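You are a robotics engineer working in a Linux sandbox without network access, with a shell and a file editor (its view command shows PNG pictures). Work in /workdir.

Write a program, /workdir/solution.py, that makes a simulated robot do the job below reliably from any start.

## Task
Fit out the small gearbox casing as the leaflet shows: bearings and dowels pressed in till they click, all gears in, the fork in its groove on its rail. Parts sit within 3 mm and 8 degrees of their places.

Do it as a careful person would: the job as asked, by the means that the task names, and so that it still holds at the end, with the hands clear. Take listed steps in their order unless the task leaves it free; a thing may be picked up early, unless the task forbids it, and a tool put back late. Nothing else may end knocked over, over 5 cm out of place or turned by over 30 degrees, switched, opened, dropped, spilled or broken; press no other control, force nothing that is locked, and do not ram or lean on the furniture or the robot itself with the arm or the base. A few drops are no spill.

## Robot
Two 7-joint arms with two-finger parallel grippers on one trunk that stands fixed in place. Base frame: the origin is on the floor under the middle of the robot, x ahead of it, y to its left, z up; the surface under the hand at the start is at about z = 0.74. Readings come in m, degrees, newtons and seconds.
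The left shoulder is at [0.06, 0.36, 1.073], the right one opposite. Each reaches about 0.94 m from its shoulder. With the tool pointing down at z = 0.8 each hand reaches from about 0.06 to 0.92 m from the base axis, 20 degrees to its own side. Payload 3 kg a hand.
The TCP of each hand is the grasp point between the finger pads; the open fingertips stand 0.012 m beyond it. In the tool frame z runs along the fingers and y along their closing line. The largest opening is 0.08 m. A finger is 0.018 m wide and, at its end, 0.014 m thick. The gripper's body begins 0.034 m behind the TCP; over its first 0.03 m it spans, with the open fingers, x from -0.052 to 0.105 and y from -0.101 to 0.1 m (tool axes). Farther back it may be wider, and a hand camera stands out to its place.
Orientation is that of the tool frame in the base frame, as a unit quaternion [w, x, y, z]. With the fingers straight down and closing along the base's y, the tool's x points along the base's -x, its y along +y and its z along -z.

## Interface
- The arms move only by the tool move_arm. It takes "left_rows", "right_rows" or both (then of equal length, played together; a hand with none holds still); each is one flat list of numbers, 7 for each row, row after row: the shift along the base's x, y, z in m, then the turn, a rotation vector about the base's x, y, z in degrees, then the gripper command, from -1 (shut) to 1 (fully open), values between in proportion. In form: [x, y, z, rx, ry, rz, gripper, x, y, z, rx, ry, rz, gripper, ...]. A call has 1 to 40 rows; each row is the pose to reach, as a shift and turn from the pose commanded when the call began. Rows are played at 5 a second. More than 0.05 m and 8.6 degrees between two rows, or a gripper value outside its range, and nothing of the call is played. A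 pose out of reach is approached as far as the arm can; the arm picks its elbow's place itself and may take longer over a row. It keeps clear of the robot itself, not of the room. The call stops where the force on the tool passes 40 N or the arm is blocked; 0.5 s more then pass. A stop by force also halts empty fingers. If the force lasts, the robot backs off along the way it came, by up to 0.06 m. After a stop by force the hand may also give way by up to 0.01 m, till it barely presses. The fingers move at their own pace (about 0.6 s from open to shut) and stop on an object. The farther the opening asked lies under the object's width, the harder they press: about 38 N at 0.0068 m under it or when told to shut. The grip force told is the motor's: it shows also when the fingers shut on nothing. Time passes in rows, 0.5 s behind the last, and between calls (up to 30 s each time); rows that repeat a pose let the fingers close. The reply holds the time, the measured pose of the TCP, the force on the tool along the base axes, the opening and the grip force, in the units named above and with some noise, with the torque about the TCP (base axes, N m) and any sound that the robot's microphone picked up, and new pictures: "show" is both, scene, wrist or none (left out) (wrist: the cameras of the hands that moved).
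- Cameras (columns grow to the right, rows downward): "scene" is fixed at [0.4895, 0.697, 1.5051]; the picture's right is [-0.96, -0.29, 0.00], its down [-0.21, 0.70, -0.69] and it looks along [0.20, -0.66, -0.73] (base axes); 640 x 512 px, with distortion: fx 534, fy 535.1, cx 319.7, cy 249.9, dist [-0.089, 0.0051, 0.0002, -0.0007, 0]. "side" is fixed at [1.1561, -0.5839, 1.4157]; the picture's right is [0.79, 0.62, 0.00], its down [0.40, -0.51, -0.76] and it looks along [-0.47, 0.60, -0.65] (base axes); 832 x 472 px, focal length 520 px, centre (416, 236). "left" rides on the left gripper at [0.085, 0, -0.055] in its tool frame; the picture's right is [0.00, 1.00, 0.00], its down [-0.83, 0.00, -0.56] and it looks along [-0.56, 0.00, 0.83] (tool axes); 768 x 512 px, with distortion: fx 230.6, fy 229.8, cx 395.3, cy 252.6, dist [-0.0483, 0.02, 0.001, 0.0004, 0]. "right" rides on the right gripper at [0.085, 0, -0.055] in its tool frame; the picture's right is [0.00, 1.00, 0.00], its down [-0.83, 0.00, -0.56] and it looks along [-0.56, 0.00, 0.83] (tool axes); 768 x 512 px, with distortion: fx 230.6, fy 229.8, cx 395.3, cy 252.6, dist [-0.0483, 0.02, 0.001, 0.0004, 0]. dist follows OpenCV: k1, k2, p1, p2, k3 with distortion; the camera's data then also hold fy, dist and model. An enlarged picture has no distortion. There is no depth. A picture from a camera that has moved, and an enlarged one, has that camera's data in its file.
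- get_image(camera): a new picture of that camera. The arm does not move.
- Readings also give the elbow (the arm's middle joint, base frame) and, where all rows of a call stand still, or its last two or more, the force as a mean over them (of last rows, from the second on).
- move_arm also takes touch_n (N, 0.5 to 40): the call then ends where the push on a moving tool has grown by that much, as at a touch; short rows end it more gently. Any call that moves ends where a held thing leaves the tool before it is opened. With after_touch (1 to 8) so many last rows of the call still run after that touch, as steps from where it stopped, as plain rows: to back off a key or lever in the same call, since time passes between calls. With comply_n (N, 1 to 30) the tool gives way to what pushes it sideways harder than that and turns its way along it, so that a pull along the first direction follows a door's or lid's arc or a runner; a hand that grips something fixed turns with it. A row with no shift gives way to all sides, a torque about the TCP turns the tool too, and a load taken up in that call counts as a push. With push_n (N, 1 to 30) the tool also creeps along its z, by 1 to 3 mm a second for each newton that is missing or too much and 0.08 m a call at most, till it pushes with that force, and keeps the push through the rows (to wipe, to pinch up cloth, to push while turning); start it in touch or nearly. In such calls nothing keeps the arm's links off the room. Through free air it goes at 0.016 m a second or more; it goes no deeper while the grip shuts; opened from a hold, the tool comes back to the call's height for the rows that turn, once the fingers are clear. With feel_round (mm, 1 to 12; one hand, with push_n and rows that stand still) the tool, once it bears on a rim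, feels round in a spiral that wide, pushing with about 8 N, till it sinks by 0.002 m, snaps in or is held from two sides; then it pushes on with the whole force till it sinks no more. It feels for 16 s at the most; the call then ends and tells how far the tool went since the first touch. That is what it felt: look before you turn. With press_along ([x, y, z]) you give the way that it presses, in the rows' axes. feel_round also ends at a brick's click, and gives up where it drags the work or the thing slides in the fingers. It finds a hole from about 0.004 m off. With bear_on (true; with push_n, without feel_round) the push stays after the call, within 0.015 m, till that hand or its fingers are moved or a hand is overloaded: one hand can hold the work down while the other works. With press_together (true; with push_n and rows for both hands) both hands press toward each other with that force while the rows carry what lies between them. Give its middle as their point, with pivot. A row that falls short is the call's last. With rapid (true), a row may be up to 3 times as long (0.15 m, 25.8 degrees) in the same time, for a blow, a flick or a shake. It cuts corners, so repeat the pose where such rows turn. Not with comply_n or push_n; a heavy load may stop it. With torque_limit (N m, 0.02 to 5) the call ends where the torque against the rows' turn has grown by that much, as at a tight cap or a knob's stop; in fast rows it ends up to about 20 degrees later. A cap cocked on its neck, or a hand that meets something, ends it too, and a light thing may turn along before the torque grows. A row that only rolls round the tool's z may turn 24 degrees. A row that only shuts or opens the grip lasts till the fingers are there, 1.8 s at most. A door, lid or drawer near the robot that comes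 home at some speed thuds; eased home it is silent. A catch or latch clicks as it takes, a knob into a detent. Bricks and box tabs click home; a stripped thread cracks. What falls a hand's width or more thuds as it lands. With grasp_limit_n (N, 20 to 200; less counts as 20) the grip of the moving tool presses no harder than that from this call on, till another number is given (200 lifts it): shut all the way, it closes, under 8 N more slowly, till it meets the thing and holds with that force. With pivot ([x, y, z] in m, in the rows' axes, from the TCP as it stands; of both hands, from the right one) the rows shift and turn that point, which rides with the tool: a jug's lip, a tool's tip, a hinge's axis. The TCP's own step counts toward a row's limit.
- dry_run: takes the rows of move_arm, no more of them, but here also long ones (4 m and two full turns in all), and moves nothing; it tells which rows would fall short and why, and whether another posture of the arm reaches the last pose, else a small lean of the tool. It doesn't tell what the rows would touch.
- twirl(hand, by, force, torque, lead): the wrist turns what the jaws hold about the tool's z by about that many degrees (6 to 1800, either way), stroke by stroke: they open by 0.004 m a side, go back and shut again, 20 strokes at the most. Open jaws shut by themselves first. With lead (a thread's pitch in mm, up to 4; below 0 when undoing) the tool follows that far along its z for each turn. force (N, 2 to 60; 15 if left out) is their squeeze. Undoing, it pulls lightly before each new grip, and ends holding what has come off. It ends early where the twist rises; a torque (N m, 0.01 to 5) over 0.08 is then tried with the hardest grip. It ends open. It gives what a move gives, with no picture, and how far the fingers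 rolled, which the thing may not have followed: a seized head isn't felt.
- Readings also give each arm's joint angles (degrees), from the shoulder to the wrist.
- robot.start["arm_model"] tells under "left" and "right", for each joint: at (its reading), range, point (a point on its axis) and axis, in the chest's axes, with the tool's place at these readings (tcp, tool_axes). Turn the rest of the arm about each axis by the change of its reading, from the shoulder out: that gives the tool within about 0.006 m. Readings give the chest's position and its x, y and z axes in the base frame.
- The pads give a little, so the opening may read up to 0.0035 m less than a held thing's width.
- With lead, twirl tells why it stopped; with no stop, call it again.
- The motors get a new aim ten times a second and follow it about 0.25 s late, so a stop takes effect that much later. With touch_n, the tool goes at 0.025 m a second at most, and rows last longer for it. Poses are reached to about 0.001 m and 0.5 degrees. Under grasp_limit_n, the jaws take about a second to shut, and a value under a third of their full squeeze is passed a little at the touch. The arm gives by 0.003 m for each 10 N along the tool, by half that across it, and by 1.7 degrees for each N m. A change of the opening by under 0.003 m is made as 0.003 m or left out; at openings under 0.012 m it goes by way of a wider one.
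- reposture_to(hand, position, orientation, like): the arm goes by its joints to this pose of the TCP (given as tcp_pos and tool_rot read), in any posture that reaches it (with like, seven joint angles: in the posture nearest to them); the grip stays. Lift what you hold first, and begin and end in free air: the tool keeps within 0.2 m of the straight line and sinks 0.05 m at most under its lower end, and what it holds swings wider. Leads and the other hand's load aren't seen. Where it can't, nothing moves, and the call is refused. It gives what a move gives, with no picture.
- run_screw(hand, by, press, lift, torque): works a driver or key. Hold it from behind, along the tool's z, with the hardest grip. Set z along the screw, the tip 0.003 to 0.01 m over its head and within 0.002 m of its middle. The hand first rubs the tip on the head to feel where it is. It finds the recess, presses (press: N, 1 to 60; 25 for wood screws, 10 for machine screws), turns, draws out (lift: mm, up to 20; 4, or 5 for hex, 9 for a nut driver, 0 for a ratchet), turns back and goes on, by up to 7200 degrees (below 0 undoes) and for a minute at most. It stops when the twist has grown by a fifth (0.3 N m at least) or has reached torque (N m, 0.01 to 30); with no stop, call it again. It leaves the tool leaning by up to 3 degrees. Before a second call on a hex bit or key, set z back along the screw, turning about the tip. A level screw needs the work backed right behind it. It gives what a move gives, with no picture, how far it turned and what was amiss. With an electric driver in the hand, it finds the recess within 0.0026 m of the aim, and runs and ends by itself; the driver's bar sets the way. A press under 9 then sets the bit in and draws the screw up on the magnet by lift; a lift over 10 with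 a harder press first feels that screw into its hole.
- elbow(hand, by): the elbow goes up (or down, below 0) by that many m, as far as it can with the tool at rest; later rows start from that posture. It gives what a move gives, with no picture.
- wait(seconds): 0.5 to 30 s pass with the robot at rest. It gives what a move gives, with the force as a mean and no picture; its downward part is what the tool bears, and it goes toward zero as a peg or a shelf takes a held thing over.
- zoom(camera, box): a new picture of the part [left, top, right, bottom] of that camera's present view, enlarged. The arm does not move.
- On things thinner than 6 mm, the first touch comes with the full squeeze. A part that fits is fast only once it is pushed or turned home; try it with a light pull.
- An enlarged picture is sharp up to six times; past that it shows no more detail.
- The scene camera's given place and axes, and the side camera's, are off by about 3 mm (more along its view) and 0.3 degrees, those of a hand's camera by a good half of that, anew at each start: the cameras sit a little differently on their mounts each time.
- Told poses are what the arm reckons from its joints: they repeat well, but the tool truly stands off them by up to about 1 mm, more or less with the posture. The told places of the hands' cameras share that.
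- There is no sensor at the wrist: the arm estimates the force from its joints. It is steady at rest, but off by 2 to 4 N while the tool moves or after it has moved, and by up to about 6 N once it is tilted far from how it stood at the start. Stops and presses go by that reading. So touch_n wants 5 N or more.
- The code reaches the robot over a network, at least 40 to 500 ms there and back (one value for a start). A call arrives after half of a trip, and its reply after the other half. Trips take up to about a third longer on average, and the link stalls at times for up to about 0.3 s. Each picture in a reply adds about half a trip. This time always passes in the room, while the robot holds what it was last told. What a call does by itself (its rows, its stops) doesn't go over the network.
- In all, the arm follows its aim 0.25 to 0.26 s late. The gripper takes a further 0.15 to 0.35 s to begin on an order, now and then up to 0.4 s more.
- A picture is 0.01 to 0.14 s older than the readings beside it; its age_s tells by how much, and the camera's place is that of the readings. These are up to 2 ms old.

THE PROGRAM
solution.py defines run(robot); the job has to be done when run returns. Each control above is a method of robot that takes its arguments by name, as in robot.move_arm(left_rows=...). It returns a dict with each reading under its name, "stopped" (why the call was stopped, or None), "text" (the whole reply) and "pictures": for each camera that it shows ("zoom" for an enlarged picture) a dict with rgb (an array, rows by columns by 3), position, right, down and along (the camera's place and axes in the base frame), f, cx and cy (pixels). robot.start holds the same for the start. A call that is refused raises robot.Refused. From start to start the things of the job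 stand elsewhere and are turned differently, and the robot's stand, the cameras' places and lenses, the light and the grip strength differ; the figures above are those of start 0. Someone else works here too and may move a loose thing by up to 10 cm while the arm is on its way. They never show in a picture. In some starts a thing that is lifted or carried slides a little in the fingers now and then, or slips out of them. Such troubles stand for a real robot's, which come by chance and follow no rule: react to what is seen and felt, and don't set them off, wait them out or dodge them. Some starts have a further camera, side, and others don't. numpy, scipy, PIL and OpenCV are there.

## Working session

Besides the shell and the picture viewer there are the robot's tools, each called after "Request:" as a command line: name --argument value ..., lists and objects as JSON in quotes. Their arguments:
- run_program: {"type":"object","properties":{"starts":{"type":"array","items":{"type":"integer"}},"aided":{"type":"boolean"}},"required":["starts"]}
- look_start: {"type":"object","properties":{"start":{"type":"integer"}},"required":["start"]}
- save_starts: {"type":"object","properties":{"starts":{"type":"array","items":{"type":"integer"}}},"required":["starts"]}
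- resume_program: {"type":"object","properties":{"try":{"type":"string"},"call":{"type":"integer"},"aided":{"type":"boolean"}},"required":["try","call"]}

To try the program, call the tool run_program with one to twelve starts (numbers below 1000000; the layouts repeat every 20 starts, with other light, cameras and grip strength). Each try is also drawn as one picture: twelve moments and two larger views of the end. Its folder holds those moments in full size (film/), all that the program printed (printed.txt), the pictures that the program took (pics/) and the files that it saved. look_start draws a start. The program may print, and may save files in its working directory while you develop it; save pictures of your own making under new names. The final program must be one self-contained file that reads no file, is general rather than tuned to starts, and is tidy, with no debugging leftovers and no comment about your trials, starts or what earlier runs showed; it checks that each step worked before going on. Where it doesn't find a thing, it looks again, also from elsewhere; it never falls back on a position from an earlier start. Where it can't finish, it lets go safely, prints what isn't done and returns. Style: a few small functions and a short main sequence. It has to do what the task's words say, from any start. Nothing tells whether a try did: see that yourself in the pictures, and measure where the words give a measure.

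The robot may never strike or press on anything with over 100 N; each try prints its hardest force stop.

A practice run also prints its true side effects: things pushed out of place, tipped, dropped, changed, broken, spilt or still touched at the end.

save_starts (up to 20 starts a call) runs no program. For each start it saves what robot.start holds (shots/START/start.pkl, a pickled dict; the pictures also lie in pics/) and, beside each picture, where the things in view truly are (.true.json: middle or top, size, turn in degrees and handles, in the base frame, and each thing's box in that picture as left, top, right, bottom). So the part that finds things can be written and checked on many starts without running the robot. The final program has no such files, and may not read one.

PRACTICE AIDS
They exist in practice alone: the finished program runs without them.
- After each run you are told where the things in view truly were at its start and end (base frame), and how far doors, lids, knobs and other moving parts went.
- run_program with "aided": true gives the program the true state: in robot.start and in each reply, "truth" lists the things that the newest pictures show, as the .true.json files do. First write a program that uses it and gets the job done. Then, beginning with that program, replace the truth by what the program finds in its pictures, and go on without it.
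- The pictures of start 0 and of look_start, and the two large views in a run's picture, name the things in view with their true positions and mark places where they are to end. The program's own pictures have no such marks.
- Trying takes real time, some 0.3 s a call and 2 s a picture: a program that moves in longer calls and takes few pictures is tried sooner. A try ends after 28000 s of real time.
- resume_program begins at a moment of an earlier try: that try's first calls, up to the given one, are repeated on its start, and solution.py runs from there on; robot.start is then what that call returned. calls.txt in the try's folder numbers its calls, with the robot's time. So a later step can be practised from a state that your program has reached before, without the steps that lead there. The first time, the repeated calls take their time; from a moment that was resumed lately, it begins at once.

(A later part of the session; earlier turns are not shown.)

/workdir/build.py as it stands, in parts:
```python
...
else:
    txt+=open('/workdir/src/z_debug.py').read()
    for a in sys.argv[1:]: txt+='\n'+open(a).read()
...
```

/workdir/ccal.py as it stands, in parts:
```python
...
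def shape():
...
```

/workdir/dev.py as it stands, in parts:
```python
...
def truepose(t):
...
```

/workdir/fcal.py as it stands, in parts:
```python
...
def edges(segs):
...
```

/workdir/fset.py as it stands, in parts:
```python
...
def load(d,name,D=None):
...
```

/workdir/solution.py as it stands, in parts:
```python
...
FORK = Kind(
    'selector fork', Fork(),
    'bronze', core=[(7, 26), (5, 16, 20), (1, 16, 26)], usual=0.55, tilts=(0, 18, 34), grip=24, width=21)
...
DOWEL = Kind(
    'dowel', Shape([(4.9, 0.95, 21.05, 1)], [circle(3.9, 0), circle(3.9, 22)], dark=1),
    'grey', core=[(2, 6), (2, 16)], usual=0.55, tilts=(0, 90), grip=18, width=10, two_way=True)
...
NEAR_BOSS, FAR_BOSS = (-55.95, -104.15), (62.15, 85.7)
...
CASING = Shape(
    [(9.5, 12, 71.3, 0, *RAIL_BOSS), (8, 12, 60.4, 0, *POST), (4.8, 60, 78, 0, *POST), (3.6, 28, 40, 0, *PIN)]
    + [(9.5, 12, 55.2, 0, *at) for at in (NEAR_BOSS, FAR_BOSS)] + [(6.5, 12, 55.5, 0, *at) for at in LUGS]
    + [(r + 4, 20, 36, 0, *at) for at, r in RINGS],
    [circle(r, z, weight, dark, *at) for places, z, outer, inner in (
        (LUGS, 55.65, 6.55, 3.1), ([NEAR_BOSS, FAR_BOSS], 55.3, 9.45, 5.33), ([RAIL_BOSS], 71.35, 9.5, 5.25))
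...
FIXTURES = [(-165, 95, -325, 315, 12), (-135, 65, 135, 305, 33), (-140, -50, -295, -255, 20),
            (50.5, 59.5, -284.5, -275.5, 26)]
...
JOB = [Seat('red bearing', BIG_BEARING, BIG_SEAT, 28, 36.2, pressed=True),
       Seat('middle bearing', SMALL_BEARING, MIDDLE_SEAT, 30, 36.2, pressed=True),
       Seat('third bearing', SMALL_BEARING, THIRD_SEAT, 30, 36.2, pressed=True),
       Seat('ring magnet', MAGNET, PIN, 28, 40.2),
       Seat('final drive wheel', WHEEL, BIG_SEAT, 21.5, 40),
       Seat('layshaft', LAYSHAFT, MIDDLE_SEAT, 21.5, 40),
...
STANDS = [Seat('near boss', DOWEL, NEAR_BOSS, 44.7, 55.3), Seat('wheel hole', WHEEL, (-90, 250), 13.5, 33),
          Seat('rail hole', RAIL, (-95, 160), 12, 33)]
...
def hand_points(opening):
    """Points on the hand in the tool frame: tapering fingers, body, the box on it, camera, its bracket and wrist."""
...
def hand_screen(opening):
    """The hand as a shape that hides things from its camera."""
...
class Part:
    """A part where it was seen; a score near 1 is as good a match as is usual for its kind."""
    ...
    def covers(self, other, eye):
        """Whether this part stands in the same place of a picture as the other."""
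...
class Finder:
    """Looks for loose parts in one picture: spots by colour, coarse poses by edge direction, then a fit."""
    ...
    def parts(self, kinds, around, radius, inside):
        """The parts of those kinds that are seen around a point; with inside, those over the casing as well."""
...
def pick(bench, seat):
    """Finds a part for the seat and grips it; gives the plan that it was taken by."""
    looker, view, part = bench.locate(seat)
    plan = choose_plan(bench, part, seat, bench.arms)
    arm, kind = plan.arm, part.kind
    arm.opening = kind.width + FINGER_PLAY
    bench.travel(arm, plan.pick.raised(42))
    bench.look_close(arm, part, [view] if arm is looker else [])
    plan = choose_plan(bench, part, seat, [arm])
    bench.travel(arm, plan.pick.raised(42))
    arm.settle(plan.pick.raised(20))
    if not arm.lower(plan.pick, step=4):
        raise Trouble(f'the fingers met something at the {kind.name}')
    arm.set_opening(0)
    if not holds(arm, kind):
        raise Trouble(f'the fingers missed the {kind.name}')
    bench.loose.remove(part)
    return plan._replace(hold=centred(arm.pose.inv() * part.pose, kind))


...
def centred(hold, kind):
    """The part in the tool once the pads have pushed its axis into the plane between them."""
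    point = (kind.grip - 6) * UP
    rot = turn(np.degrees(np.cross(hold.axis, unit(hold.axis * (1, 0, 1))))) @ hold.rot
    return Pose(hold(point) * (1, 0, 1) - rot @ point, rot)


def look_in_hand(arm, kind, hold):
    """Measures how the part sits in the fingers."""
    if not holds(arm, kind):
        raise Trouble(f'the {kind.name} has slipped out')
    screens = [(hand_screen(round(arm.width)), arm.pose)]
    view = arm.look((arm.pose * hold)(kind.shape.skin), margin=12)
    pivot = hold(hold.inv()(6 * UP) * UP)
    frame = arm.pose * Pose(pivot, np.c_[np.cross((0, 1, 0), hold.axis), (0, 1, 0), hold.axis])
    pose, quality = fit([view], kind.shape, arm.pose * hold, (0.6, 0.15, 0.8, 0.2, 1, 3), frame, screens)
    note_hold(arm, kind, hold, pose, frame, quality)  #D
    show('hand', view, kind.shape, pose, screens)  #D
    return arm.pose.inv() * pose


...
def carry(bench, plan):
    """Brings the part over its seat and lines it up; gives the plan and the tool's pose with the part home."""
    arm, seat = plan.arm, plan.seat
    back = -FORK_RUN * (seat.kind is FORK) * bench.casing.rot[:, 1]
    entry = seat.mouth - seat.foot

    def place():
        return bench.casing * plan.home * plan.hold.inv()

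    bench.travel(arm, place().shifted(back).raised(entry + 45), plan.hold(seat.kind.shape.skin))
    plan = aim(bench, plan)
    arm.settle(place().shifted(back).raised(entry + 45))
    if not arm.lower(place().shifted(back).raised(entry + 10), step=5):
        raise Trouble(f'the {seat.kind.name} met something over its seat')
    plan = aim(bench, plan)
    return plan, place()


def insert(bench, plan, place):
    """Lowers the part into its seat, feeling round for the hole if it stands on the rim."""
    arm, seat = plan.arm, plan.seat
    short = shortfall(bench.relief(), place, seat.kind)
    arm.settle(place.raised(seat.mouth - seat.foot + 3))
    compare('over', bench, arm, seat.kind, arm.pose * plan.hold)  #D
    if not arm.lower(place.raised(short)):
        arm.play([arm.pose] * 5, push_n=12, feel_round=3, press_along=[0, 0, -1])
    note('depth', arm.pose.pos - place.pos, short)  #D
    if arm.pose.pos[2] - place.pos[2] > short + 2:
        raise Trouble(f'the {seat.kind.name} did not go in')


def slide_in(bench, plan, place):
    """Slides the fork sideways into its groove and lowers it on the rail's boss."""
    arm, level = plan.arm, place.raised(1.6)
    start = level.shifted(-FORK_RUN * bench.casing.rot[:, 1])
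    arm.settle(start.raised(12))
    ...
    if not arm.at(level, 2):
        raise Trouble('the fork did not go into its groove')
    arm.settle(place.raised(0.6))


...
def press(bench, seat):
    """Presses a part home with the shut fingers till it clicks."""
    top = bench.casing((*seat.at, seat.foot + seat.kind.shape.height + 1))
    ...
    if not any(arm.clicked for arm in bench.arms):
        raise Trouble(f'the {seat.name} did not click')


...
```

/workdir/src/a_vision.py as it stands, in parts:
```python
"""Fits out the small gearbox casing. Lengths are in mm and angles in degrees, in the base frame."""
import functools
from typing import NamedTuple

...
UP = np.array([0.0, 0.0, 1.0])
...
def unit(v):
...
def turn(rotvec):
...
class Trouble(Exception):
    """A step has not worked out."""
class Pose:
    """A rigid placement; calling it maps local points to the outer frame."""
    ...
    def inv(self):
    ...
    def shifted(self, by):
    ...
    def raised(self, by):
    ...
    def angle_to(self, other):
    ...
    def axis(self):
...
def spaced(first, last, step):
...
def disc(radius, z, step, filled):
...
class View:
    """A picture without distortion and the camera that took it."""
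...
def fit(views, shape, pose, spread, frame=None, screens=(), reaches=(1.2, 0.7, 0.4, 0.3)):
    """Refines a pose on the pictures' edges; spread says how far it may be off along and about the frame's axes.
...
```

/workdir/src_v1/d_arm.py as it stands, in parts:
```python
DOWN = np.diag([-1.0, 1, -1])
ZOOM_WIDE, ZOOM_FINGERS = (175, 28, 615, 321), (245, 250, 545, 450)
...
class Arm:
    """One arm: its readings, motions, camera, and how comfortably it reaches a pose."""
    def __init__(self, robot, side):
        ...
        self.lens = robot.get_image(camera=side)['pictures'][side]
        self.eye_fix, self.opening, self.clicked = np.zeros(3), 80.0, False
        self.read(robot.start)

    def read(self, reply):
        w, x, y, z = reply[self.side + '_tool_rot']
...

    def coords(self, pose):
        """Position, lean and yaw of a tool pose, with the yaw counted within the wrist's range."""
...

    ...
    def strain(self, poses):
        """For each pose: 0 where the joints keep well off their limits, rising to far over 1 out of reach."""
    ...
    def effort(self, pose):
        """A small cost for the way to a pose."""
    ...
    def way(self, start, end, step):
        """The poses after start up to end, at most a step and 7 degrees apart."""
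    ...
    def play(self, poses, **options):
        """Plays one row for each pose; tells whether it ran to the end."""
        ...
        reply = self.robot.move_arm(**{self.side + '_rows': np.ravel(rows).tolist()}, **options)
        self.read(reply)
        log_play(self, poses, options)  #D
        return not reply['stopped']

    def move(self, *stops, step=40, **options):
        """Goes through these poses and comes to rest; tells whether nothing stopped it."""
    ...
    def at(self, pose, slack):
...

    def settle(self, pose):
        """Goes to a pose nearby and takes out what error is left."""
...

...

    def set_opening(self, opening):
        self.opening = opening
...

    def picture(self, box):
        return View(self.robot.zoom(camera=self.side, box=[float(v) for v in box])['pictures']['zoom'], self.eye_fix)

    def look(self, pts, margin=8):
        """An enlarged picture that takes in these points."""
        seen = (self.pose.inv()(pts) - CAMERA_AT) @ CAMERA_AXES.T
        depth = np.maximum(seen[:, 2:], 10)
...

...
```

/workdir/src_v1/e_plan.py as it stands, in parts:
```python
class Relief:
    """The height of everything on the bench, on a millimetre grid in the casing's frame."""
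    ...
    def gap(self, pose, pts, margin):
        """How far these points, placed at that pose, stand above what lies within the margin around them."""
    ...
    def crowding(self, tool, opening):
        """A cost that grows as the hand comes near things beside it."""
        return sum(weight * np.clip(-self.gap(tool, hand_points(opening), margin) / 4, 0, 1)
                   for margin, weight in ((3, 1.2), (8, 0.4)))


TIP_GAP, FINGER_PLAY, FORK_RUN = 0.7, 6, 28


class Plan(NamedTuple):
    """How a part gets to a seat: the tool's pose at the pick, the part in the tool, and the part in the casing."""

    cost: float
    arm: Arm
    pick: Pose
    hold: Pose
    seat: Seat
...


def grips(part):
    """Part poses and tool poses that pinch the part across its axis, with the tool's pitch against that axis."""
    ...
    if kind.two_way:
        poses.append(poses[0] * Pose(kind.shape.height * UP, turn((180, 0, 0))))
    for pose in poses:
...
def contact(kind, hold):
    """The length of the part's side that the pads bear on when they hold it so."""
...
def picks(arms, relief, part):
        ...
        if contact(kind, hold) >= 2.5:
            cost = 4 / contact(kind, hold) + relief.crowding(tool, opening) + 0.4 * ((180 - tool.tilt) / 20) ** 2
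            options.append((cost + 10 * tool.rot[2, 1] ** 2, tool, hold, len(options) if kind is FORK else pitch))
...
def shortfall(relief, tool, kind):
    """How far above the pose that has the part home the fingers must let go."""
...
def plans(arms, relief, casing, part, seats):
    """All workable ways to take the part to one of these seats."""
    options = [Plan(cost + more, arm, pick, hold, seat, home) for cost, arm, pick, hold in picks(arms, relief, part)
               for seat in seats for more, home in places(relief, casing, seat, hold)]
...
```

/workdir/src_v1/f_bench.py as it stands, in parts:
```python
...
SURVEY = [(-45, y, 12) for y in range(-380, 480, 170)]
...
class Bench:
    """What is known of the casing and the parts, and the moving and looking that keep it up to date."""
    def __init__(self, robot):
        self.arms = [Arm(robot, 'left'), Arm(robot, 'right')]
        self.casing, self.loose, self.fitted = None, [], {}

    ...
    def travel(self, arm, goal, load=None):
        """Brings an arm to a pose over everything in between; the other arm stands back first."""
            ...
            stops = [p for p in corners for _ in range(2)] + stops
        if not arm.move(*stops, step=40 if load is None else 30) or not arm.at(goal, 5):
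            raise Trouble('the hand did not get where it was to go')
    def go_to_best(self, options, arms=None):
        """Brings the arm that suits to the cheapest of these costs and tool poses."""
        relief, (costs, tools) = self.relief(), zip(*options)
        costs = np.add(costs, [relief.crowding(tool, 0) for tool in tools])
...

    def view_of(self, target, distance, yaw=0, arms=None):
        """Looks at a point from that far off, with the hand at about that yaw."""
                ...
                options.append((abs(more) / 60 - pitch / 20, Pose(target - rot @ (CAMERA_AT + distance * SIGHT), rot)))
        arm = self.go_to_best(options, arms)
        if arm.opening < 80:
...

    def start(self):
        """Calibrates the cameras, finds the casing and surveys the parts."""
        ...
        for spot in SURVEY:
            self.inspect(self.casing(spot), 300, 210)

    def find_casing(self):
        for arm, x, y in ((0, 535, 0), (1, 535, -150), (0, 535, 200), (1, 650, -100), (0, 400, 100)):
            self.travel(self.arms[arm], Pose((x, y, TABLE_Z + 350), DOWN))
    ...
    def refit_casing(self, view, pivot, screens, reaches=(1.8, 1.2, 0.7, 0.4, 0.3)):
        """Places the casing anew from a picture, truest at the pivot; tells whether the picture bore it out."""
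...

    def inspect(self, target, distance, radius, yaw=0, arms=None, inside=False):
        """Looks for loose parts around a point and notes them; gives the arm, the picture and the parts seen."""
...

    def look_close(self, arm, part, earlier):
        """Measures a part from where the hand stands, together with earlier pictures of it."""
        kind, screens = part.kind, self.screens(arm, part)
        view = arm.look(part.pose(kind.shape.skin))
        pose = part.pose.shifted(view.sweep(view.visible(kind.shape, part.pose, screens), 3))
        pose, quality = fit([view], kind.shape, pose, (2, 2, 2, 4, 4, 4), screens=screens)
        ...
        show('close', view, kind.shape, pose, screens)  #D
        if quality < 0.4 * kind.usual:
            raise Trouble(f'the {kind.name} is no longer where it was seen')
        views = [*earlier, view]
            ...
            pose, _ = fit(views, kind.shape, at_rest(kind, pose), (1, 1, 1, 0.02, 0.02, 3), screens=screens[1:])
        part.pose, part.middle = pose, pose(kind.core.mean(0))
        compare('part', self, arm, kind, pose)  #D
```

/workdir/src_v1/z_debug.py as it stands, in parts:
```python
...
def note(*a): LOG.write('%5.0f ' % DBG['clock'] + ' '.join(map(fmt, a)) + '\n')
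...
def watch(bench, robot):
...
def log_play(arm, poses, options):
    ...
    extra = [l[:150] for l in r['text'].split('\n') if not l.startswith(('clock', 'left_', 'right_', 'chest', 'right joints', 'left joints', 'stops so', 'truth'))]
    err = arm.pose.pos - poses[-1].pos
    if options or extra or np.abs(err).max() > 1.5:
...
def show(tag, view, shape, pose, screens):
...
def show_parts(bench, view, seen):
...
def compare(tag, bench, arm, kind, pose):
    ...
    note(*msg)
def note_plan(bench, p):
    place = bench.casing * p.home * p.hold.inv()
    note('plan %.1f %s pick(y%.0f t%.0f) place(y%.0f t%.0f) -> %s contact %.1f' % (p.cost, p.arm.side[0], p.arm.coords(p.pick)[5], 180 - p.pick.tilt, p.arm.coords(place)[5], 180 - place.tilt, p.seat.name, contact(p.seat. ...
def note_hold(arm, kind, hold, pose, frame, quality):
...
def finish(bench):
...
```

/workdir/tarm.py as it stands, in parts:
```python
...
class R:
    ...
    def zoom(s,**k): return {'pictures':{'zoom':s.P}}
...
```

View /workdir/m1.png

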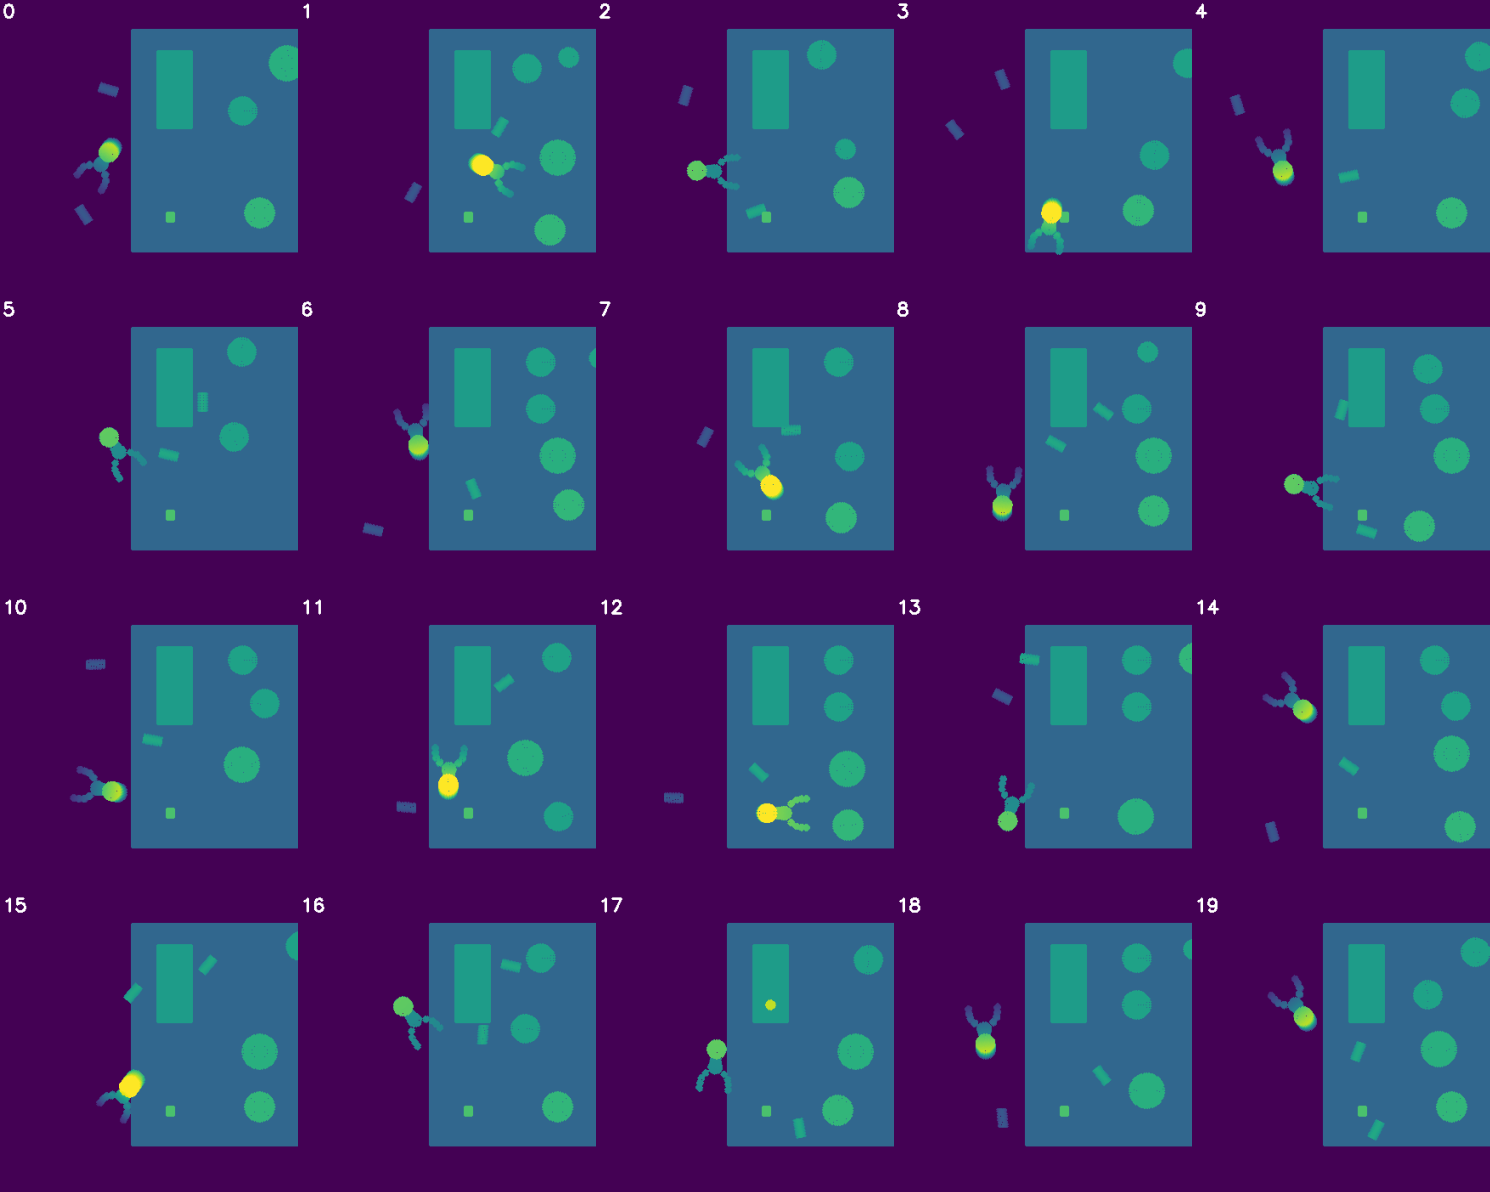

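```bash
cd /workdir && python - <<'E'
def sub(f,old,new,n=1):
    s=open(f).read(); assert old in s,(f,old); open(f,'w').write(s.replace(old,new) if n==0 else s.replace(old,new,n))
def between(f,a,b,new):
    s=open(f).read(); i=s.index(a); j=s.index(b,i) if b else len(s); open(f,'w').write(s[:i]+new+s[j:])
f='src/d_arm.py'
sub(f,"self.eye_fix, self.opening, self.clicked = np.zeros(3), 80.0, False","self.eye_fix, self.opening, self.clicked, self.plan = np.zeros(3), 80.0, False, None")
between(f,"    def read(self, reply):","    def coords(",'''    def read(self, reply, aim=None):
        """Takes in the readings. They are coarser than the arm's moves, so an aim that they bear out is kept."""
        w, x, y, z = reply[self.side + '_tool_rot']
        self.pose = Pose(1000 * np.array(reply[self.side + '_tcp_pos']), Rotation.from_quat((x, y, z, w)).as_matrix())
        self.told = Pose(self.pose.pos, self.pose.rot)  #D
        if aim and np.linalg.norm(aim.pos - self.pose.pos) < 1.3 and not reply['stopped']:
            self.pose.pos = aim.pos
        if aim and aim.angle_to(self.pose) < 1.3:
            self.pose.rot = aim.rot
        self.width, self.force = 1000 * reply[self.side + '_grip_width'], np.array(reply[self.side + '_ft_force'])
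        self.clicked |= any(sound in reply['text'].partition('heard:')[2] for sound in ('snap', 'click'))
        self.reply = reply  #D

''')
sub(f,"        self.read(reply)\n","        self.read(reply, poses[-1])\n")
between(f,"    def settle(self","    def set_opening",'''    def go(self, *stops, step=40):
        """Goes through these poses and takes out what error is left at the last."""
        if not self.move(*stops, step=step):
            raise Trouble('the hand was stopped on its way')
        if not self.at(stops[-1], 1) and not (self.move(stops[-1], step=10) and self.at(stops[-1], 4)):
            raise Trouble('the hand did not get where it was to go')

    def lower(self, pose, step=2):
        """Goes slowly till it is there or meets something; tells whether it got there."""
        free = self.force
        for _ in range(4):
            if self.move(pose, step=step, touch_n=12) or np.linalg.norm(self.force - free) > 8 or self.let_slip():
                break
        return self.at(pose, 1.5)

    def let_slip(self):
        return self.plan is not None and self.width < 3

''')
between(f,"    def picture(self","    def look(self",'''    def picture(self, box):
        view = View(self.robot.zoom(camera=self.side, box=[float(v) for v in box])['pictures']['zoom'], self.eye_fix)
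        self.pose = view.tool
        return view

''')
f='src/e_plan.py'
sub(f,'''        """A cost that grows as the hand comes near things beside it."""
        return sum(weight * np.clip(-self.gap(tool, hand_points(opening), margin) / 4, 0, 1)
                   for margin, weight in ((3, 1.2), (8, 0.4)))
''','''        """A cost that grows as the hand comes near things beside it."""
        return sum(weight * np.clip(-self.gap(tool, hand_points(opening), margin) / 4, 0, 1)
                   for margin, weight in ((1, 30), (3, 1.2), (8, 0.4)))

    def free_spot(self, near):
        """The place on the board closest to a point where the fingers have room on all sides."""
        x0, x1, y0, y1, top = FIXTURES[0]
        spots = np.array([(x, y, top) for x in spaced(x0 + 25, x1 - 25, 10) for y in spaced(y0 + 25, y1 - 25, 10)])
        for spot in sorted(self.frame.inv()(spots), key=lambda spot: np.linalg.norm(spot - near)):
            if self.gap(Pose(spot), disc(32, 0.1, 6, filled=True), 8) > 0:
                return spot
        raise Trouble('there is no free place on the board')
''')
sub(f,"cost = 4 / contact(kind, hold) + relief.crowding(tool, opening) + 0.4 * ((180 - tool.tilt) / 20) ** 2","lean = (180 - tool.tilt) / 40\n            cost = 4 / contact(kind, hold) + relief.crowding(tool, opening) + lean + 0.6 * lean ** 2")
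f='src/f_bench.py'
sub(f,"self.casing, self.loose, self.fitted = None, [], {}","self.casing, self.loose, self.fitted, self.drops = None, [], {}, []\n        self.sides = itertools.cycle((90, -90, 180, 0))")
between(f,"        if not arm.move(*stops, step=40 if load is None","    def view_of(",'''        arm.go(*stops, step=40 if load is None else 30)

    def go_to_best(self, options, arms=None, opening=80, lift=0):
        """Brings the arm that suits over the cheapest of these costs and tool poses; gives the arm and that pose."""
        relief, (costs, tools) = self.relief(), zip(*options)
        costs = np.add(costs, [relief.crowding(tool, opening) for tool in tools])
        totals = [(cost + arm.effort(tool) + 1.5 * (arm not in (arms or self.arms)), arm, tool) for arm in self.arms
                  for cost, tool in zip(costs + arm.strain(tools), tools)]
        total, arm, tool = min(totals, key=lambda t: t[0])
        if total > 10:
            raise Trouble('the place is out of reach')
        arm.opening = opening
        self.travel(arm, tool.raised(lift))
        return arm, tool

''')
between(f,"        arm = self.go_to_best(options, arms)","    def start(",'''        arm, _ = self.go_to_best(options, arms)
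        return arm, arm.picture(ZOOM_WIDE)

''')
sub(f,'''            self.inspect(self.casing(spot), 300, 210)
''','''            self.inspect(self.casing(spot), 300, 210)
        kinds = [seat.kind for seat in JOB]
        self.search(lambda: all(len(self.noted(kind, 0.8)) >= kinds.count(kind) for kind in kinds), rounds=1)
''')
between(f,"    def inspect(self","    def look_close(",'''    def inspect(self, target, distance, radius, yaw=0, arms=None):
        """Looks for loose parts around a point and notes them; gives the arm, the picture and the parts seen."""
        arm, view = self.view_of(target, distance, yaw, arms)
        kinds = {seat.kind for seat in JOB if seat not in self.fitted}
        hints = self.loose + [Part(stand.kind, self.casing * stand.pose) for stand in STANDS if stand.at != NEAR_BOSS]
        inside = any(np.linalg.norm((drop - target)[:2]) < 120 for drop in self.drops)
        seen = Finder(view, self.casing, target, radius).parts(kinds, hints, list(self.fitted.values()), inside)
        for part in self.loose:
            if distance < 250 and np.linalg.norm((part.middle - target)[:2]) < 90:
                part.score -= 0.2
        for part in seen:
            same = [old for old in self.loose if part.covers(old, view.eye) or old.covers(part, view.eye)]
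            if distance < 250 or all(old.score < part.score for old in same):
                self.loose = [old for old in self.loose if old not in same] + [part]
        self.loose = [part for part in self.loose if part.score > 0.55]
        show_parts(self, view, seen)  #D
        return arm, view, seen

    def noted(self, kind, least=0):
        return sorted((p for p in self.loose if p.kind is kind and p.score > least), key=lambda p: -p.score)

    def search(self, enough, rounds=3):
        """Looks where something fell and then all over the bench, from other sides, till there is enough."""
        spots = [(drop, yaw) for drop in self.drops[-1:] for yaw in (0, 90, -90)]
        for yaw, shift in ((180, (-10, 85, 0)), (0, (110, 0, 0)), (90, (-100, 40, 0)))[:rounds]:
            spots += [(self.casing(np.add(spot, shift)), yaw) for spot in SURVEY]
        for spot, yaw in spots:
            if enough():
                break
            with contextlib.suppress(Trouble):
                self.inspect(spot, 260, 210, yaw)

    def locate(self, seat):
        """Finds a part for that seat and makes sure of it from close by; gives the arm, its picture and the part."""
        for attempt in range(5):
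            self.search(lambda: self.noted(seat.kind, 0.8 if attempt == 0 else 0), rounds=3 if attempt else 0)
            for noted in self.noted(seat.kind)[:1]:
                ends = np.array([noted.middle, self.casing(seat.pose.pos)])
                nearer = min(self.arms, key=lambda arm: np.linalg.norm(ends - arm.shoulder, axis=1).max())
                arm, view, seen = self.inspect(noted.middle, 190, 140, next(self.sides) if attempt else 0, [nearer])
                noted.score -= 0.1
                for part in seen:
                    if part.kind is seat.kind and np.linalg.norm(part.middle - noted.middle) < 25:
                        return arm, view, part
        raise Trouble(f'no {seat.kind.name} was found')

''')
sub(f,"        part.pose, part.middle = pose, pose(kind.core.mean(0))\n","        part.pose = pose\n")
sub(f,'''        kind, screens = part.kind, self.screens(arm, part)
        view = arm.look(part.pose(kind.shape.skin))
''','''        kind = part.kind
        view, screens = arm.look(part.pose(kind.shape.skin)), self.screens(arm, part)
''')
sub(f,"        if quality < 0.4 * kind.usual:\n            raise Trouble(f'the {kind.name} is no longer","        if quality < 0.45 * kind.usual:\n            part.score -= 0.2\n            raise Trouble(f'the {kind.name} is no longer")
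sub('src/a_vision.py',"import functools\n","import contextlib\nimport functools\nimport itertools\n")
E
cat > src/g_work.py <<'E'


HOVER = 42


def best_plan(bench, part, seat, arms):
    """The best way to the seat, or else to a hole where the part can be taken anew; None if there is neither."""
    stands = [s for s in STANDS if s.kind is part.kind and s.at != seat.at and not any(
        np.linalg.norm((p.middle - bench.casing(s.pose.pos))[:2]) < 25 for p in bench.loose)]
    options = plans(arms, bench.relief(part), bench.casing, part, [seat] + stands)
    plan = min(options, key=lambda plan: plan.cost + 1.5 * (plan.seat != seat), default=None)
    note_plan(bench, plan)  #D
    return plan


def grasp(bench, arm, tool):
    """Goes down to a pose with the fingers set and shuts them."""
    bench.travel(arm, tool.raised(20))
    if not arm.lower(tool, step=4):
        raise Trouble('the fingers met something on the way down')
    arm.set_opening(0)


def let_go(arm):
    """Opens the fingers just enough and lifts them clear."""
    arm.plan = None
    if arm.opening == 0:
        arm.set_opening(min(round(arm.width) + FINGER_PLAY + 1, 80))
    arm.move(arm.pose.raised(HOVER), step=15)


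def pull_clear(bench, arm, part):
    """Takes a lying dowel by its ends and lays it where there is room to take it by its sides."""
    relief, middle = bench.relief(part), part.middle
    heading = np.degrees(np.arctan2(*part.pose.axis[1::-1]))
    options = []
    for skew, flip, side in itertools.product(range(-20, 21, 5), (90, -90), range(-6, 7, 2)):
        rot = turn((heading + skew + flip) * UP) @ DOWN
        tool = Pose(middle + side * rot[:, 0] + (7 + TIP_GAP) * UP, rot)
        options.append(((skew / 20) ** 2 + (side / 6) ** 2, tool.raised(np.clip(0.3 - relief.gap(tool, hand_points(30), 1), 0, 2))))
    arm, tool = bench.go_to_best(options, [arm], opening=30, lift=HOVER, target=part)
    grasp(bench, arm, tool)
    if abs(arm.width - part.kind.shape.height) > 3:
        raise Trouble('the fingers missed the dowel')
    bench.loose.remove(part)
    arm.plan = Plan(0, arm, tool, tool.inv() * part.pose, None, None)
    shift = relief.free_spot(middle) + 5.2 * UP - middle
    bench.travel(arm, tool.shifted(shift).raised(10), arm.plan.hold(part.kind.shape.skin))
    arm.lower(tool.shifted(shift))
    let_go(arm)
    bench.loose.append(Part(part.kind, part.pose.shifted(shift)))


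def pick(bench, seat, looker, view, part):
    """Grips a part for the seat; gives the arm that holds it, or None if the part had to be moved first."""
    kind, plan = part.kind, best_plan(bench, part, seat, bench.arms)
    if plan is None and kind is DOWEL and part.pose.tilt > 60:
        tools = [(0, Pose(part.middle + 50 * UP, turn(yaw * UP) @ DOWN)) for yaw in range(0, 360, 30)]
        arm, _ = bench.go_to_best(tools, [looker], opening=30)
    elif plan is None:
        raise Trouble(f'there is no room to take the {kind.name}')
    else:
        arm, arm.opening = plan.arm, kind.width + FINGER_PLAY
        bench.travel(arm, plan.pick.raised(HOVER))
    bench.look_close(arm, part, [view] if arm is looker else [])
    plan = best_plan(bench, part, seat, [arm])
    if plan is None and kind is DOWEL and part.pose.tilt > 60:
        return pull_clear(bench, arm, part)
    if plan is None:
        raise Trouble(f'there is no room to take the {kind.name}')
    arm.opening = kind.width + FINGER_PLAY
    grasp(bench, arm, plan.pick)
    if not holds(arm, kind):
        raise Trouble(f'the fingers missed the {kind.name}')
    bench.loose.remove(part)
    arm.plan = plan._replace(hold=centred(arm.pose.inv() * plan.pick * plan.hold, kind))
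    return arm


def holds(arm, kind):
    return abs(arm.width - (kind.width - 1)) < 2.5


def centred(hold, kind):
    """The part in the tool once the pads have pushed its axis into the plane between them."""
    point = (kind.grip - 6) * UP
    rot = turn(np.degrees(np.cross(hold.axis, unit(hold.axis * (1, 0, 1))))) @ hold.rot
    return Pose(hold(point) * (1, 0, 1) - rot @ point, rot)


def look_in_hand(arm):
    """Measures how the part sits in the fingers."""
    kind, hold = arm.plan.seat.kind, arm.plan.hold
    if not holds(arm, kind):
        raise Trouble(f'the {kind.name} has slipped')
    view = arm.look((arm.pose * hold)(kind.shape.skin), margin=12)
    screens = [(hand_screen(round(arm.width)), arm.pose)]
    pivot = hold(hold.inv()(6 * UP) * UP)
    frame = arm.pose * Pose(pivot, np.c_[np.cross((0, 1, 0), hold.axis), (0, 1, 0), hold.axis])
    pose, quality = fit([view], kind.shape, arm.pose * hold, (0.6, 0.15, 0.8, 0.2, 1, 3), frame, screens)
    note_hold(arm, kind, hold, pose, frame, quality)  #D
    show('hand', view, kind.shape, pose, screens)  #D
    arm.plan = arm.plan._replace(hold=arm.pose.inv() * pose)


def aim(bench, arm):
    """Measures the part in the hand and the casing around its seat."""
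    look_in_hand(arm)
    seat = arm.plan.seat
    mouth = np.array([*seat.at, seat.mouth])
    near = CASING.edges[np.linalg.norm(CASING.edges[:, :3] - mouth, axis=1) < 110, :3]
    if len(near):
        view = arm.look(bench.casing(near), margin=4)
        bench.refit_casing(view, mouth, bench.screens(arm) + [(seat.kind.shape, arm.pose * arm.plan.hold)])


def home_pose(bench, arm):
    """The tool's pose with the part that it holds home."""
    return bench.casing * arm.plan.home * arm.plan.hold.inv()


def line_up(bench, arm):
    """Brings the part to just over its seat, measuring on the way."""
    seat = arm.plan.seat
    over = (seat.mouth - seat.foot) * UP - FORK_RUN * (seat.kind is FORK) * bench.casing.rot[:, 1]
    bench.travel(arm, home_pose(bench, arm).shifted(over).raised(45), arm.plan.hold(seat.kind.shape.skin))
    aim(bench, arm)
    arm.go(home_pose(bench, arm).shifted(over).raised(45), step=10)
    if not arm.lower(home_pose(bench, arm).shifted(over).raised(10), step=5):
        raise Trouble(f'the {seat.kind.name} met something over its seat')
    aim(bench, arm)


def sink(arm, goal):
    """Lowers a part into a hole, feeling round for it if the part stands on the rim; tells whether it went in."""
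    if not arm.lower(goal) and not arm.let_slip() and arm.pose.pos[2] > goal.pos[2] + 2:
        arm.play([arm.pose] * 5, push_n=12, feel_round=3, press_along=[0, 0, -1])
    note('depth', arm.pose.pos - goal.pos)  #D
    return arm.pose.pos[2] < goal.pos[2] + 2


def insert(bench, arm):
    """Puts the part straight down into its seat, as far as the fingers can go with it."""
    seat, place = arm.plan.seat, home_pose(bench, arm)
    arm.go(place.raised(seat.mouth - seat.foot + 3), step=10)
    compare('over', bench, arm, seat.kind, arm.pose * arm.plan.hold)  #D
    if not sink(arm, place.raised(shortfall(bench.relief(), place, seat.kind))):
        raise Trouble(f'the {seat.kind.name} did not go in')


def slide_in(bench, arm):
    """Slides the fork sideways into its groove and lowers it on the rail's boss."""
    level = home_pose(bench, arm).raised(1.6)
    start = level.shifted(-FORK_RUN * bench.casing.rot[:, 1])
    arm.go(start.raised(12), step=10)
    if not arm.lower(start, step=4):
        raise Trouble('the fork met something beside its groove')
    if not arm.lower(level):
        arm.move(level, step=2, comply_n=4)
    if not arm.at(level, 2):
        arm.move(start, step=4)
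        raise Trouble('the fork did not go into its groove')
    arm.move(level.raised(-1))


def deliver(bench, arm):
    """Gets the part that an arm holds into its seat, with a fresh start if it does not go in."""
    kind = arm.plan.seat.kind
    for last in (False, False, True):
        try:
            line_up(bench, arm)
            return (slide_in if kind is FORK else insert)(bench, arm)
        except Trouble as trouble:
            note('!! again:', str(trouble))  #D
            if last or not holds(arm, kind):
                raise trouble
            arm.move(arm.pose.raised(15), step=5)


def sits(bench, part, seat):
    """Whether a part, as it was seen, is in that seat."""
    poses = [part.pose] + [flipped(part.kind, part.pose)] * part.kind.two_way
    for off in (seat.pose.inv() * bench.casing.inv() * pose for pose in poses):
        if np.linalg.norm(off(part.kind.core.mean(0) * UP) - part.kind.core.mean(0) * UP) < 3 and off.tilt < 7:
            return part.kind is not FORK or abs(off.yaw) < 12
    return False


def look_at_released(bench, arm, kind, pose):
    """The part that was let go at that pose, as it is seen now."""
    view, screens = arm.look(pose(kind.shape.skin)), bench.screens(arm)
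    seen, quality = fit([view], kind.shape, pose, (1, 1, 2, 2, 2, 2), screens=screens, reaches=(1.8, 1.2, 0.7, 0.4))
    note('check', quality / kind.usual, seen(kind.core.mean(0)) - pose(kind.core.mean(0)), seen.tilt)  #D
    show('check', view, kind.shape, seen, screens)  #D
    compare('check', bench, arm, kind, seen)  #D
    return Part(kind, seen, quality / kind.usual)


def press(bench, seat):
    """Presses a part home with the shut fingers till it clicks."""
    top = bench.casing((*seat.at, seat.foot + seat.kind.shape.height + 1))
    tools = [(0, Pose(top + 12 * UP, turn(yaw * UP) @ DOWN)) for yaw in range(0, 360, 15)]
    arm, tool = bench.go_to_best(tools, opening=0, lift=12)
    arm.lower(tool.raised(1.5), step=3)
    arm.play([arm.pose] * 12, push_n=30)
    note('press', arm.pose.pos - tool.pos, arm.clicked)  #D
    arm.go(tool.raised(30))
    if not bench.clicked():
        raise Trouble(f'the {seat.name} did not click')


def put_in(bench, seat):
    """One go at a seat: it ends with the part in it, or where it can be taken anew."""
    looker, view, part = bench.locate(seat)
    if not sits(bench, part, seat):
        arm = pick(bench, seat, looker, view, part)
        if arm is None:
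            return
        deliver(bench, arm)
        home = bench.casing * arm.plan.home
        let_go(arm)
        part = look_at_released(bench, arm, seat.kind, home)
        bench.loose.append(Part(part.kind, part.pose, 1.5))
        if part.score < 0.5:
            bench.drops.append(part.middle)
    if part.score >= 0.5 and sits(bench, part, seat):
        bench.loose = [other for other in bench.loose if np.linalg.norm(other.middle - part.middle) > 1]
        bench.fitted[seat] = Part(seat.kind, bench.casing * seat.pose)


def put_back(bench, arm):
    """Sets the part that an arm holds down where it came from."""
    plan = arm.plan
    skin = plan.hold(plan.kind.shape.skin)
    arm.move(arm.pose.raised(10), step=5)
    bench.travel(arm, plan.pick.raised(HOVER), skin)
    if not arm.lower(plan.pick, step=3) and arm.pose.pos[2] > plan.pick.pos[2] + 10:
        sink(arm, plan.pick)
    bench.loose.append(Part(plan.kind, arm.pose * plan.hold, 1.5))


def recover(bench):
    """Leaves both hands empty and clear after a step went wrong."""
    for arm in bench.arms:
        if arm.plan and not arm.let_slip():
            with contextlib.suppress(Trouble):
                put_back(bench, arm)
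        if arm.let_slip():
            bench.drops.append(np.array([*arm.pose.pos[:2], bench.casing.pos[2] + 20]))
        if arm.pose.pos[2] < bench.casing.pos[2] + 200:
            let_go(arm)
        arm.plan = None
E
cat > src/h_main.py <<'E'


def fit_seat(bench, seat):
    """Tries till the seat has its part, pressed home where it has to be; tells whether it has."""
    for arm in bench.arms:
        arm.clicked = False
    for _ in range(10):
        note('=====', seat.name)  #D
        try:
            if seat not in bench.fitted:
                put_in(bench, seat)
            if seat in bench.fitted:
                if seat.pressed:
                    press(bench, seat)
                return True
        except (Trouble, bench.refused) as trouble:
            note('!!', str(trouble))  #D
            print(f'{seat.name}: {trouble}')
            recover(bench)
    return False


def run(robot):
    bench, left = Bench(robot), list(JOB)
    watch(bench, robot)  #D
    try:
        bench.start()
        while left and fit_seat(bench, left[0]):
            left.pop(0)
    except (Trouble, robot.Refused) as trouble:
        print(trouble)
    for arm in bench.arms:
        with contextlib.suppress(Trouble, robot.Refused):
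            bench.travel(arm, arm.rest)
    print('Not done: ' + ', '.join(seat.name for seat in left) if left else 'All parts are fitted.')
    finish(bench)  #D
E
cat > ed.py <<'E'
def sub(f,old,new,n=1):
    f='src/'+f; s=open(f).read(); assert old in s,(f,old); open(f,'w').write(s.replace(old,new) if n==0 else s.replace(old,new,n))
def between(f,a,b,new):
    f='src/'+f; s=open(f).read(); i=s.index(a); j=s.index(b,i) if b else len(s); open(f,'w').write(s[:i]+new+s[j:])
E
python - <<'E'
from ed import *
f='f_bench.py'
sub(f,"opening=80, lift=0):","opening=80, lift=0, target=None):")
sub(f,"relief, (costs, tools) = self.relief(), zip(*options)","relief, (costs, tools) = self.relief(target), zip(*options)")
sub(f,"        self.sides = itertools.cycle((90, -90, 180, 0))\n",'''        self.sides, self.refused = itertools.cycle((90, -90, 180, 0)), robot.Refused

    def clicked(self):
        return any(arm.clicked for arm in self.arms)
''')
f='e_plan.py'
sub(f,"    arm: Arm\n    pick","    arm: Arm\n    kind: Kind\n    pick")
sub(f,"Plan(cost + more, arm, pick, hold, seat, home)","Plan(cost + more, arm, part.kind, pick, hold, seat, home)")
sub(f,"poses.append(poses[0] * Pose(kind.shape.height * UP, turn((180, 0, 0))))","poses.append(flipped(kind, poses[0]))")
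sub(f,"def grips(part):",'''def flipped(kind, pose):
    return pose * Pose(kind.shape.height * UP, turn((180, 0, 0)))


def grips(part):''')
sub('g_work.py',"Plan(0, arm, tool, tool.inv()","Plan(0, arm, part.kind, tool, tool.inv()")
f='z_debug.py'
sub(f,"def note_plan(bench, p):\n","def note_plan(bench, p):\n    if p is None: return note('plan none')\n")
sub(f,"err = arm.pose.pos - poses[-1].pos","err = arm.told.pos - poses[-1].pos")
E
python build.py && python -m pyflakes solution.py 2>&1 | head; cat > tplan.py <<'E'
from tarm import *
exec(open('src/e_plan.py').read())
import json
def layout(i):
    th={}
    for f in glob.glob(f'shots/{i}/pics/*.true.json'):
        for t in json.load(open(f))['things']: th[(t['name'],tuple(t['centre']))]=t
    b=[t for t in th.values() if t['name']=='casing parts board'][0]['centre']
    casing=Pose([b[0]*1000+35,b[1]*1000+5,740]); parts=[]
    for t in th.values():
        if t['name'] in NAME and abs(t['centre'][1]-b[1])<.65:
            p=Part(KIND[NAME[t['name']]],truepose(t))
            if all(np.linalg.norm(p.middle-o.middle)>8 for o in parts): parts.append(p)
    return casing,parts
def desc(casing,p):
    place=casing*p.home*p.hold.inv()
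    return '%.1f %s pick(y%.0f t%.0f) place(y%.0f t%.0f) c%.1f %s'%(p.cost,p.arm.side[0],p.arm.coords(p.pick)[5],180-p.pick.tilt,p.arm.coords(place)[5],180-place.tilt,contact(p.kind,p.hold),p.seat.name if p.seat in STANDS else '')
if __name__=='__main__':
  for i in map(int,sys.argv[1:]):
    r=R(i); A=[Arm(r,k) for k in('left','right')]; casing,parts=layout(i); fitted=[]; t=time.time(); print('start',i,casing.pos)
    for seat in JOB:
        part=[p for p in parts if p.kind is seat.kind][0]
        rel=Relief(casing,parts+fitted,part)
        P=sorted(plans(A,rel,casing,part,[seat]),key=lambda p:p.cost); Q=[]
        if not P or P[0].cost>2.5: Q=sorted(plans(A,rel,casing,part,[s for s in STANDS if s.kind is seat.kind and seat.name!='near dowel']),key=lambda p:p.cost)
        if not P or P[0].cost>2.2: print('  ',seat.name,'t%.0f'%part.pose.tilt,desc(casing,P[0]) if P else 'NONE','|',desc(casing,Q[0]) if Q else '')
        parts.remove(part); fitted.append(Part(seat.kind,casing*seat.pose))
E
export OMP_NUM_THREADS=1 OPENBLAS_NUM_THREADS=1; (python tplan.py $(seq 0 9) > p1.txt &  python tplan.py $(seq 10 19) > p2.txt; wait); cat p1.txt p2.txt
```

```text
1443 lines
python3.13: No module named pyflakes
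start 0 [725.   5. 740.]
   far dowel t90 NONE | 3.4 r pick(y33 t10) place(y-75 t80) c13.0 near boss
   near dowel t90 3.5 r pick(y73 t10) place(y-75 t80) c13.0  | 
start 1 [575.  55. 740.]
   far dowel t90 NONE | 
   near dowel t90 NONE | 
start 2 [625. -45. 740.]
   far dowel t90 4.7 r pick(y163 t30) place(y135 t60) c8.0  | 3.3 r pick(y-17 t10) place(y-75 t80) c13.0 near boss
   near dowel t90 NONE | 
start 3 [675.  55. 740.]
   far dowel t90 NONE | 3.4 r pick(y38 t15) place(y-60 t75) c12.0 near boss
   near dowel t90 3.9 r pick(y21 t15) place(y-60 t75) c12.0  | 
start 4 [575.  25. 740.]
   drive shaft t86 3.0 l pick(y-85 t31) place(y-150 t55) c17.0  | 2.9 l pick(y-85 t21) place(y-90 t65) c16.0 shaft hole
   far dowel t90 6.7 r pick(y198 t30) place(y135 t60) c8.0  | 3.5 r pick(y18 t5) place(y180 t85) c12.0 near boss
   near dowel t90 3.5 r pick(y102 t10) place(y180 t80) c13.0  | 
start 5 [625.  55. 740.]
   far dowel t90 NONE | 
   near dowel t90 3.7 r pick(y76 t10) place(y180 t80) c13.0  | 
start 6 [625.  55. 740.]
   far dowel t90 NONE | 3.4 r pick(y77 t10) place(y180 t80) c13.0 near boss
   near dowel t90 3.3 r pick(y22 t10) place(y180 t80) c13.0  | 
start 7 [675. -95. 740.]
   far dowel t90 NONE | 4.9 r pick(y93 t40) place(y45 t50) c6.0 near boss
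   near dowel t90 4.1 r pick(y152 t10) place(y-75 t80) c13.0  | 
start 8 [625.   5. 740.]
   far dowel t90 6.3 l pick(y54 t40) place(y-120 t50) c6.5  | 4.1 l pick(y-126 t5) place(y-150 t85) c12.0 near boss
   near dowel t90 7.5 r pick(y61 t40) place(y45 t50) c2.5  | 
start 9 [525. 105. 740.]
   far dowel t90 NONE | 5.1 l pick(y-108 t10) place(y-105 t80) c13.0 near boss
   near dowel t90 NONE | 
start 10 [575. -95. 740.]
   far dowel t90 3.7 r pick(y93 t20) place(y120 t70) c9.0  | 3.5 r pick(y93 t15) place(y-75 t75) c12.0 near boss
   near dowel t90 5.0 r pick(y80 t35) place(y150 t55) c4.5  | 
start 11 [675. 105. 740.]
   far dowel t90 6.1 l pick(y-53 t25) place(y75 t65) c4.5  | 4.4 l pick(y-53 t25) place(y-120 t65) c4.5 near boss
   near dowel t90 3.4 r pick(y85 t10) place(y180 t80) c13.0  | 
start 12 [625. 105. 740.]
   far dowel t90 NONE | 3.4 r pick(y87 t10) place(y180 t80) c13.0 near boss
   near dowel t90 3.3 r pick(y46 t10) place(y180 t80) c13.0  | 
start 13 [675.   5. 740.]
   far dowel t90 5.9 l pick(y-98 t30) place(y75 t60) c8.0  | 3.4 r pick(y82 t20) place(y165 t70) c12.0 near boss
   near dowel t90 3.5 r pick(y63 t15) place(y150 t75) c12.0  | 
start 14 [625. -45. 740.]
   drive shaft t86 3.1 l pick(y-150 t11) place(y-150 t75) c15.5  | 2.8 l pick(y30 t11) place(y-75 t75) c15.5 shaft hole
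   far dowel t90 4.7 r pick(y16 t30) place(y135 t60) c8.0  | 3.3 r pick(y16 t10) place(y-75 t80) c13.0 near boss
   near dowel t90 3.4 r pick(y55 t10) place(y-75 t80) c13.0  | 
start 15 [675. -45. 740.]
   drive shaft t86 2.8 l pick(y56 t21) place(y-195 t65) c16.0  | 2.7 l pick(y56 t21) place(y60 t65) c16.0 shaft hole
   far dowel t90 7.0 l pick(y-40 t30) place(y75 t60) c3.0  | 5.3 l pick(y-40 t30) place(y-150 t60) c3.0 near boss
   near dowel t90 3.6 r pick(y140 t10) place(y-75 t80) c13.0  | 
start 16 [625. -45. 740.]
   far dowel t90 4.5 r pick(y77 t35) place(y135 t55) c7.0  | 3.5 l pick(y-103 t10) place(y-150 t80) c13.0 near boss
   near dowel t90 3.7 r pick(y176 t10) place(y-75 t80) c13.0  | 
start 17 [725.   5. 740.]
   far dowel t90 NONE | 3.5 r pick(y10 t10) place(y-75 t80) c13.0 near boss
start 18 [675.  75. 740.]
   red bearing t0 2.2 r pick(y-41 t10) place(y-15 t10) c5.0  | 
   far dowel t90 NONE | 3.2 r pick(y38 t10) place(y180 t80) c13.0 near boss
   near dowel t90 3.7 r pick(y5 t15) place(y180 t75) c12.0  | 
start 19 [525. -45. 740.]
   far dowel t90 NONE | 5.4 r pick(y153 t5) place(y-75 t85) c12.0 near boss
   near dowel t90 3.6 r pick(y-21 t15) place(y-60 t75) c12.0  | 
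```

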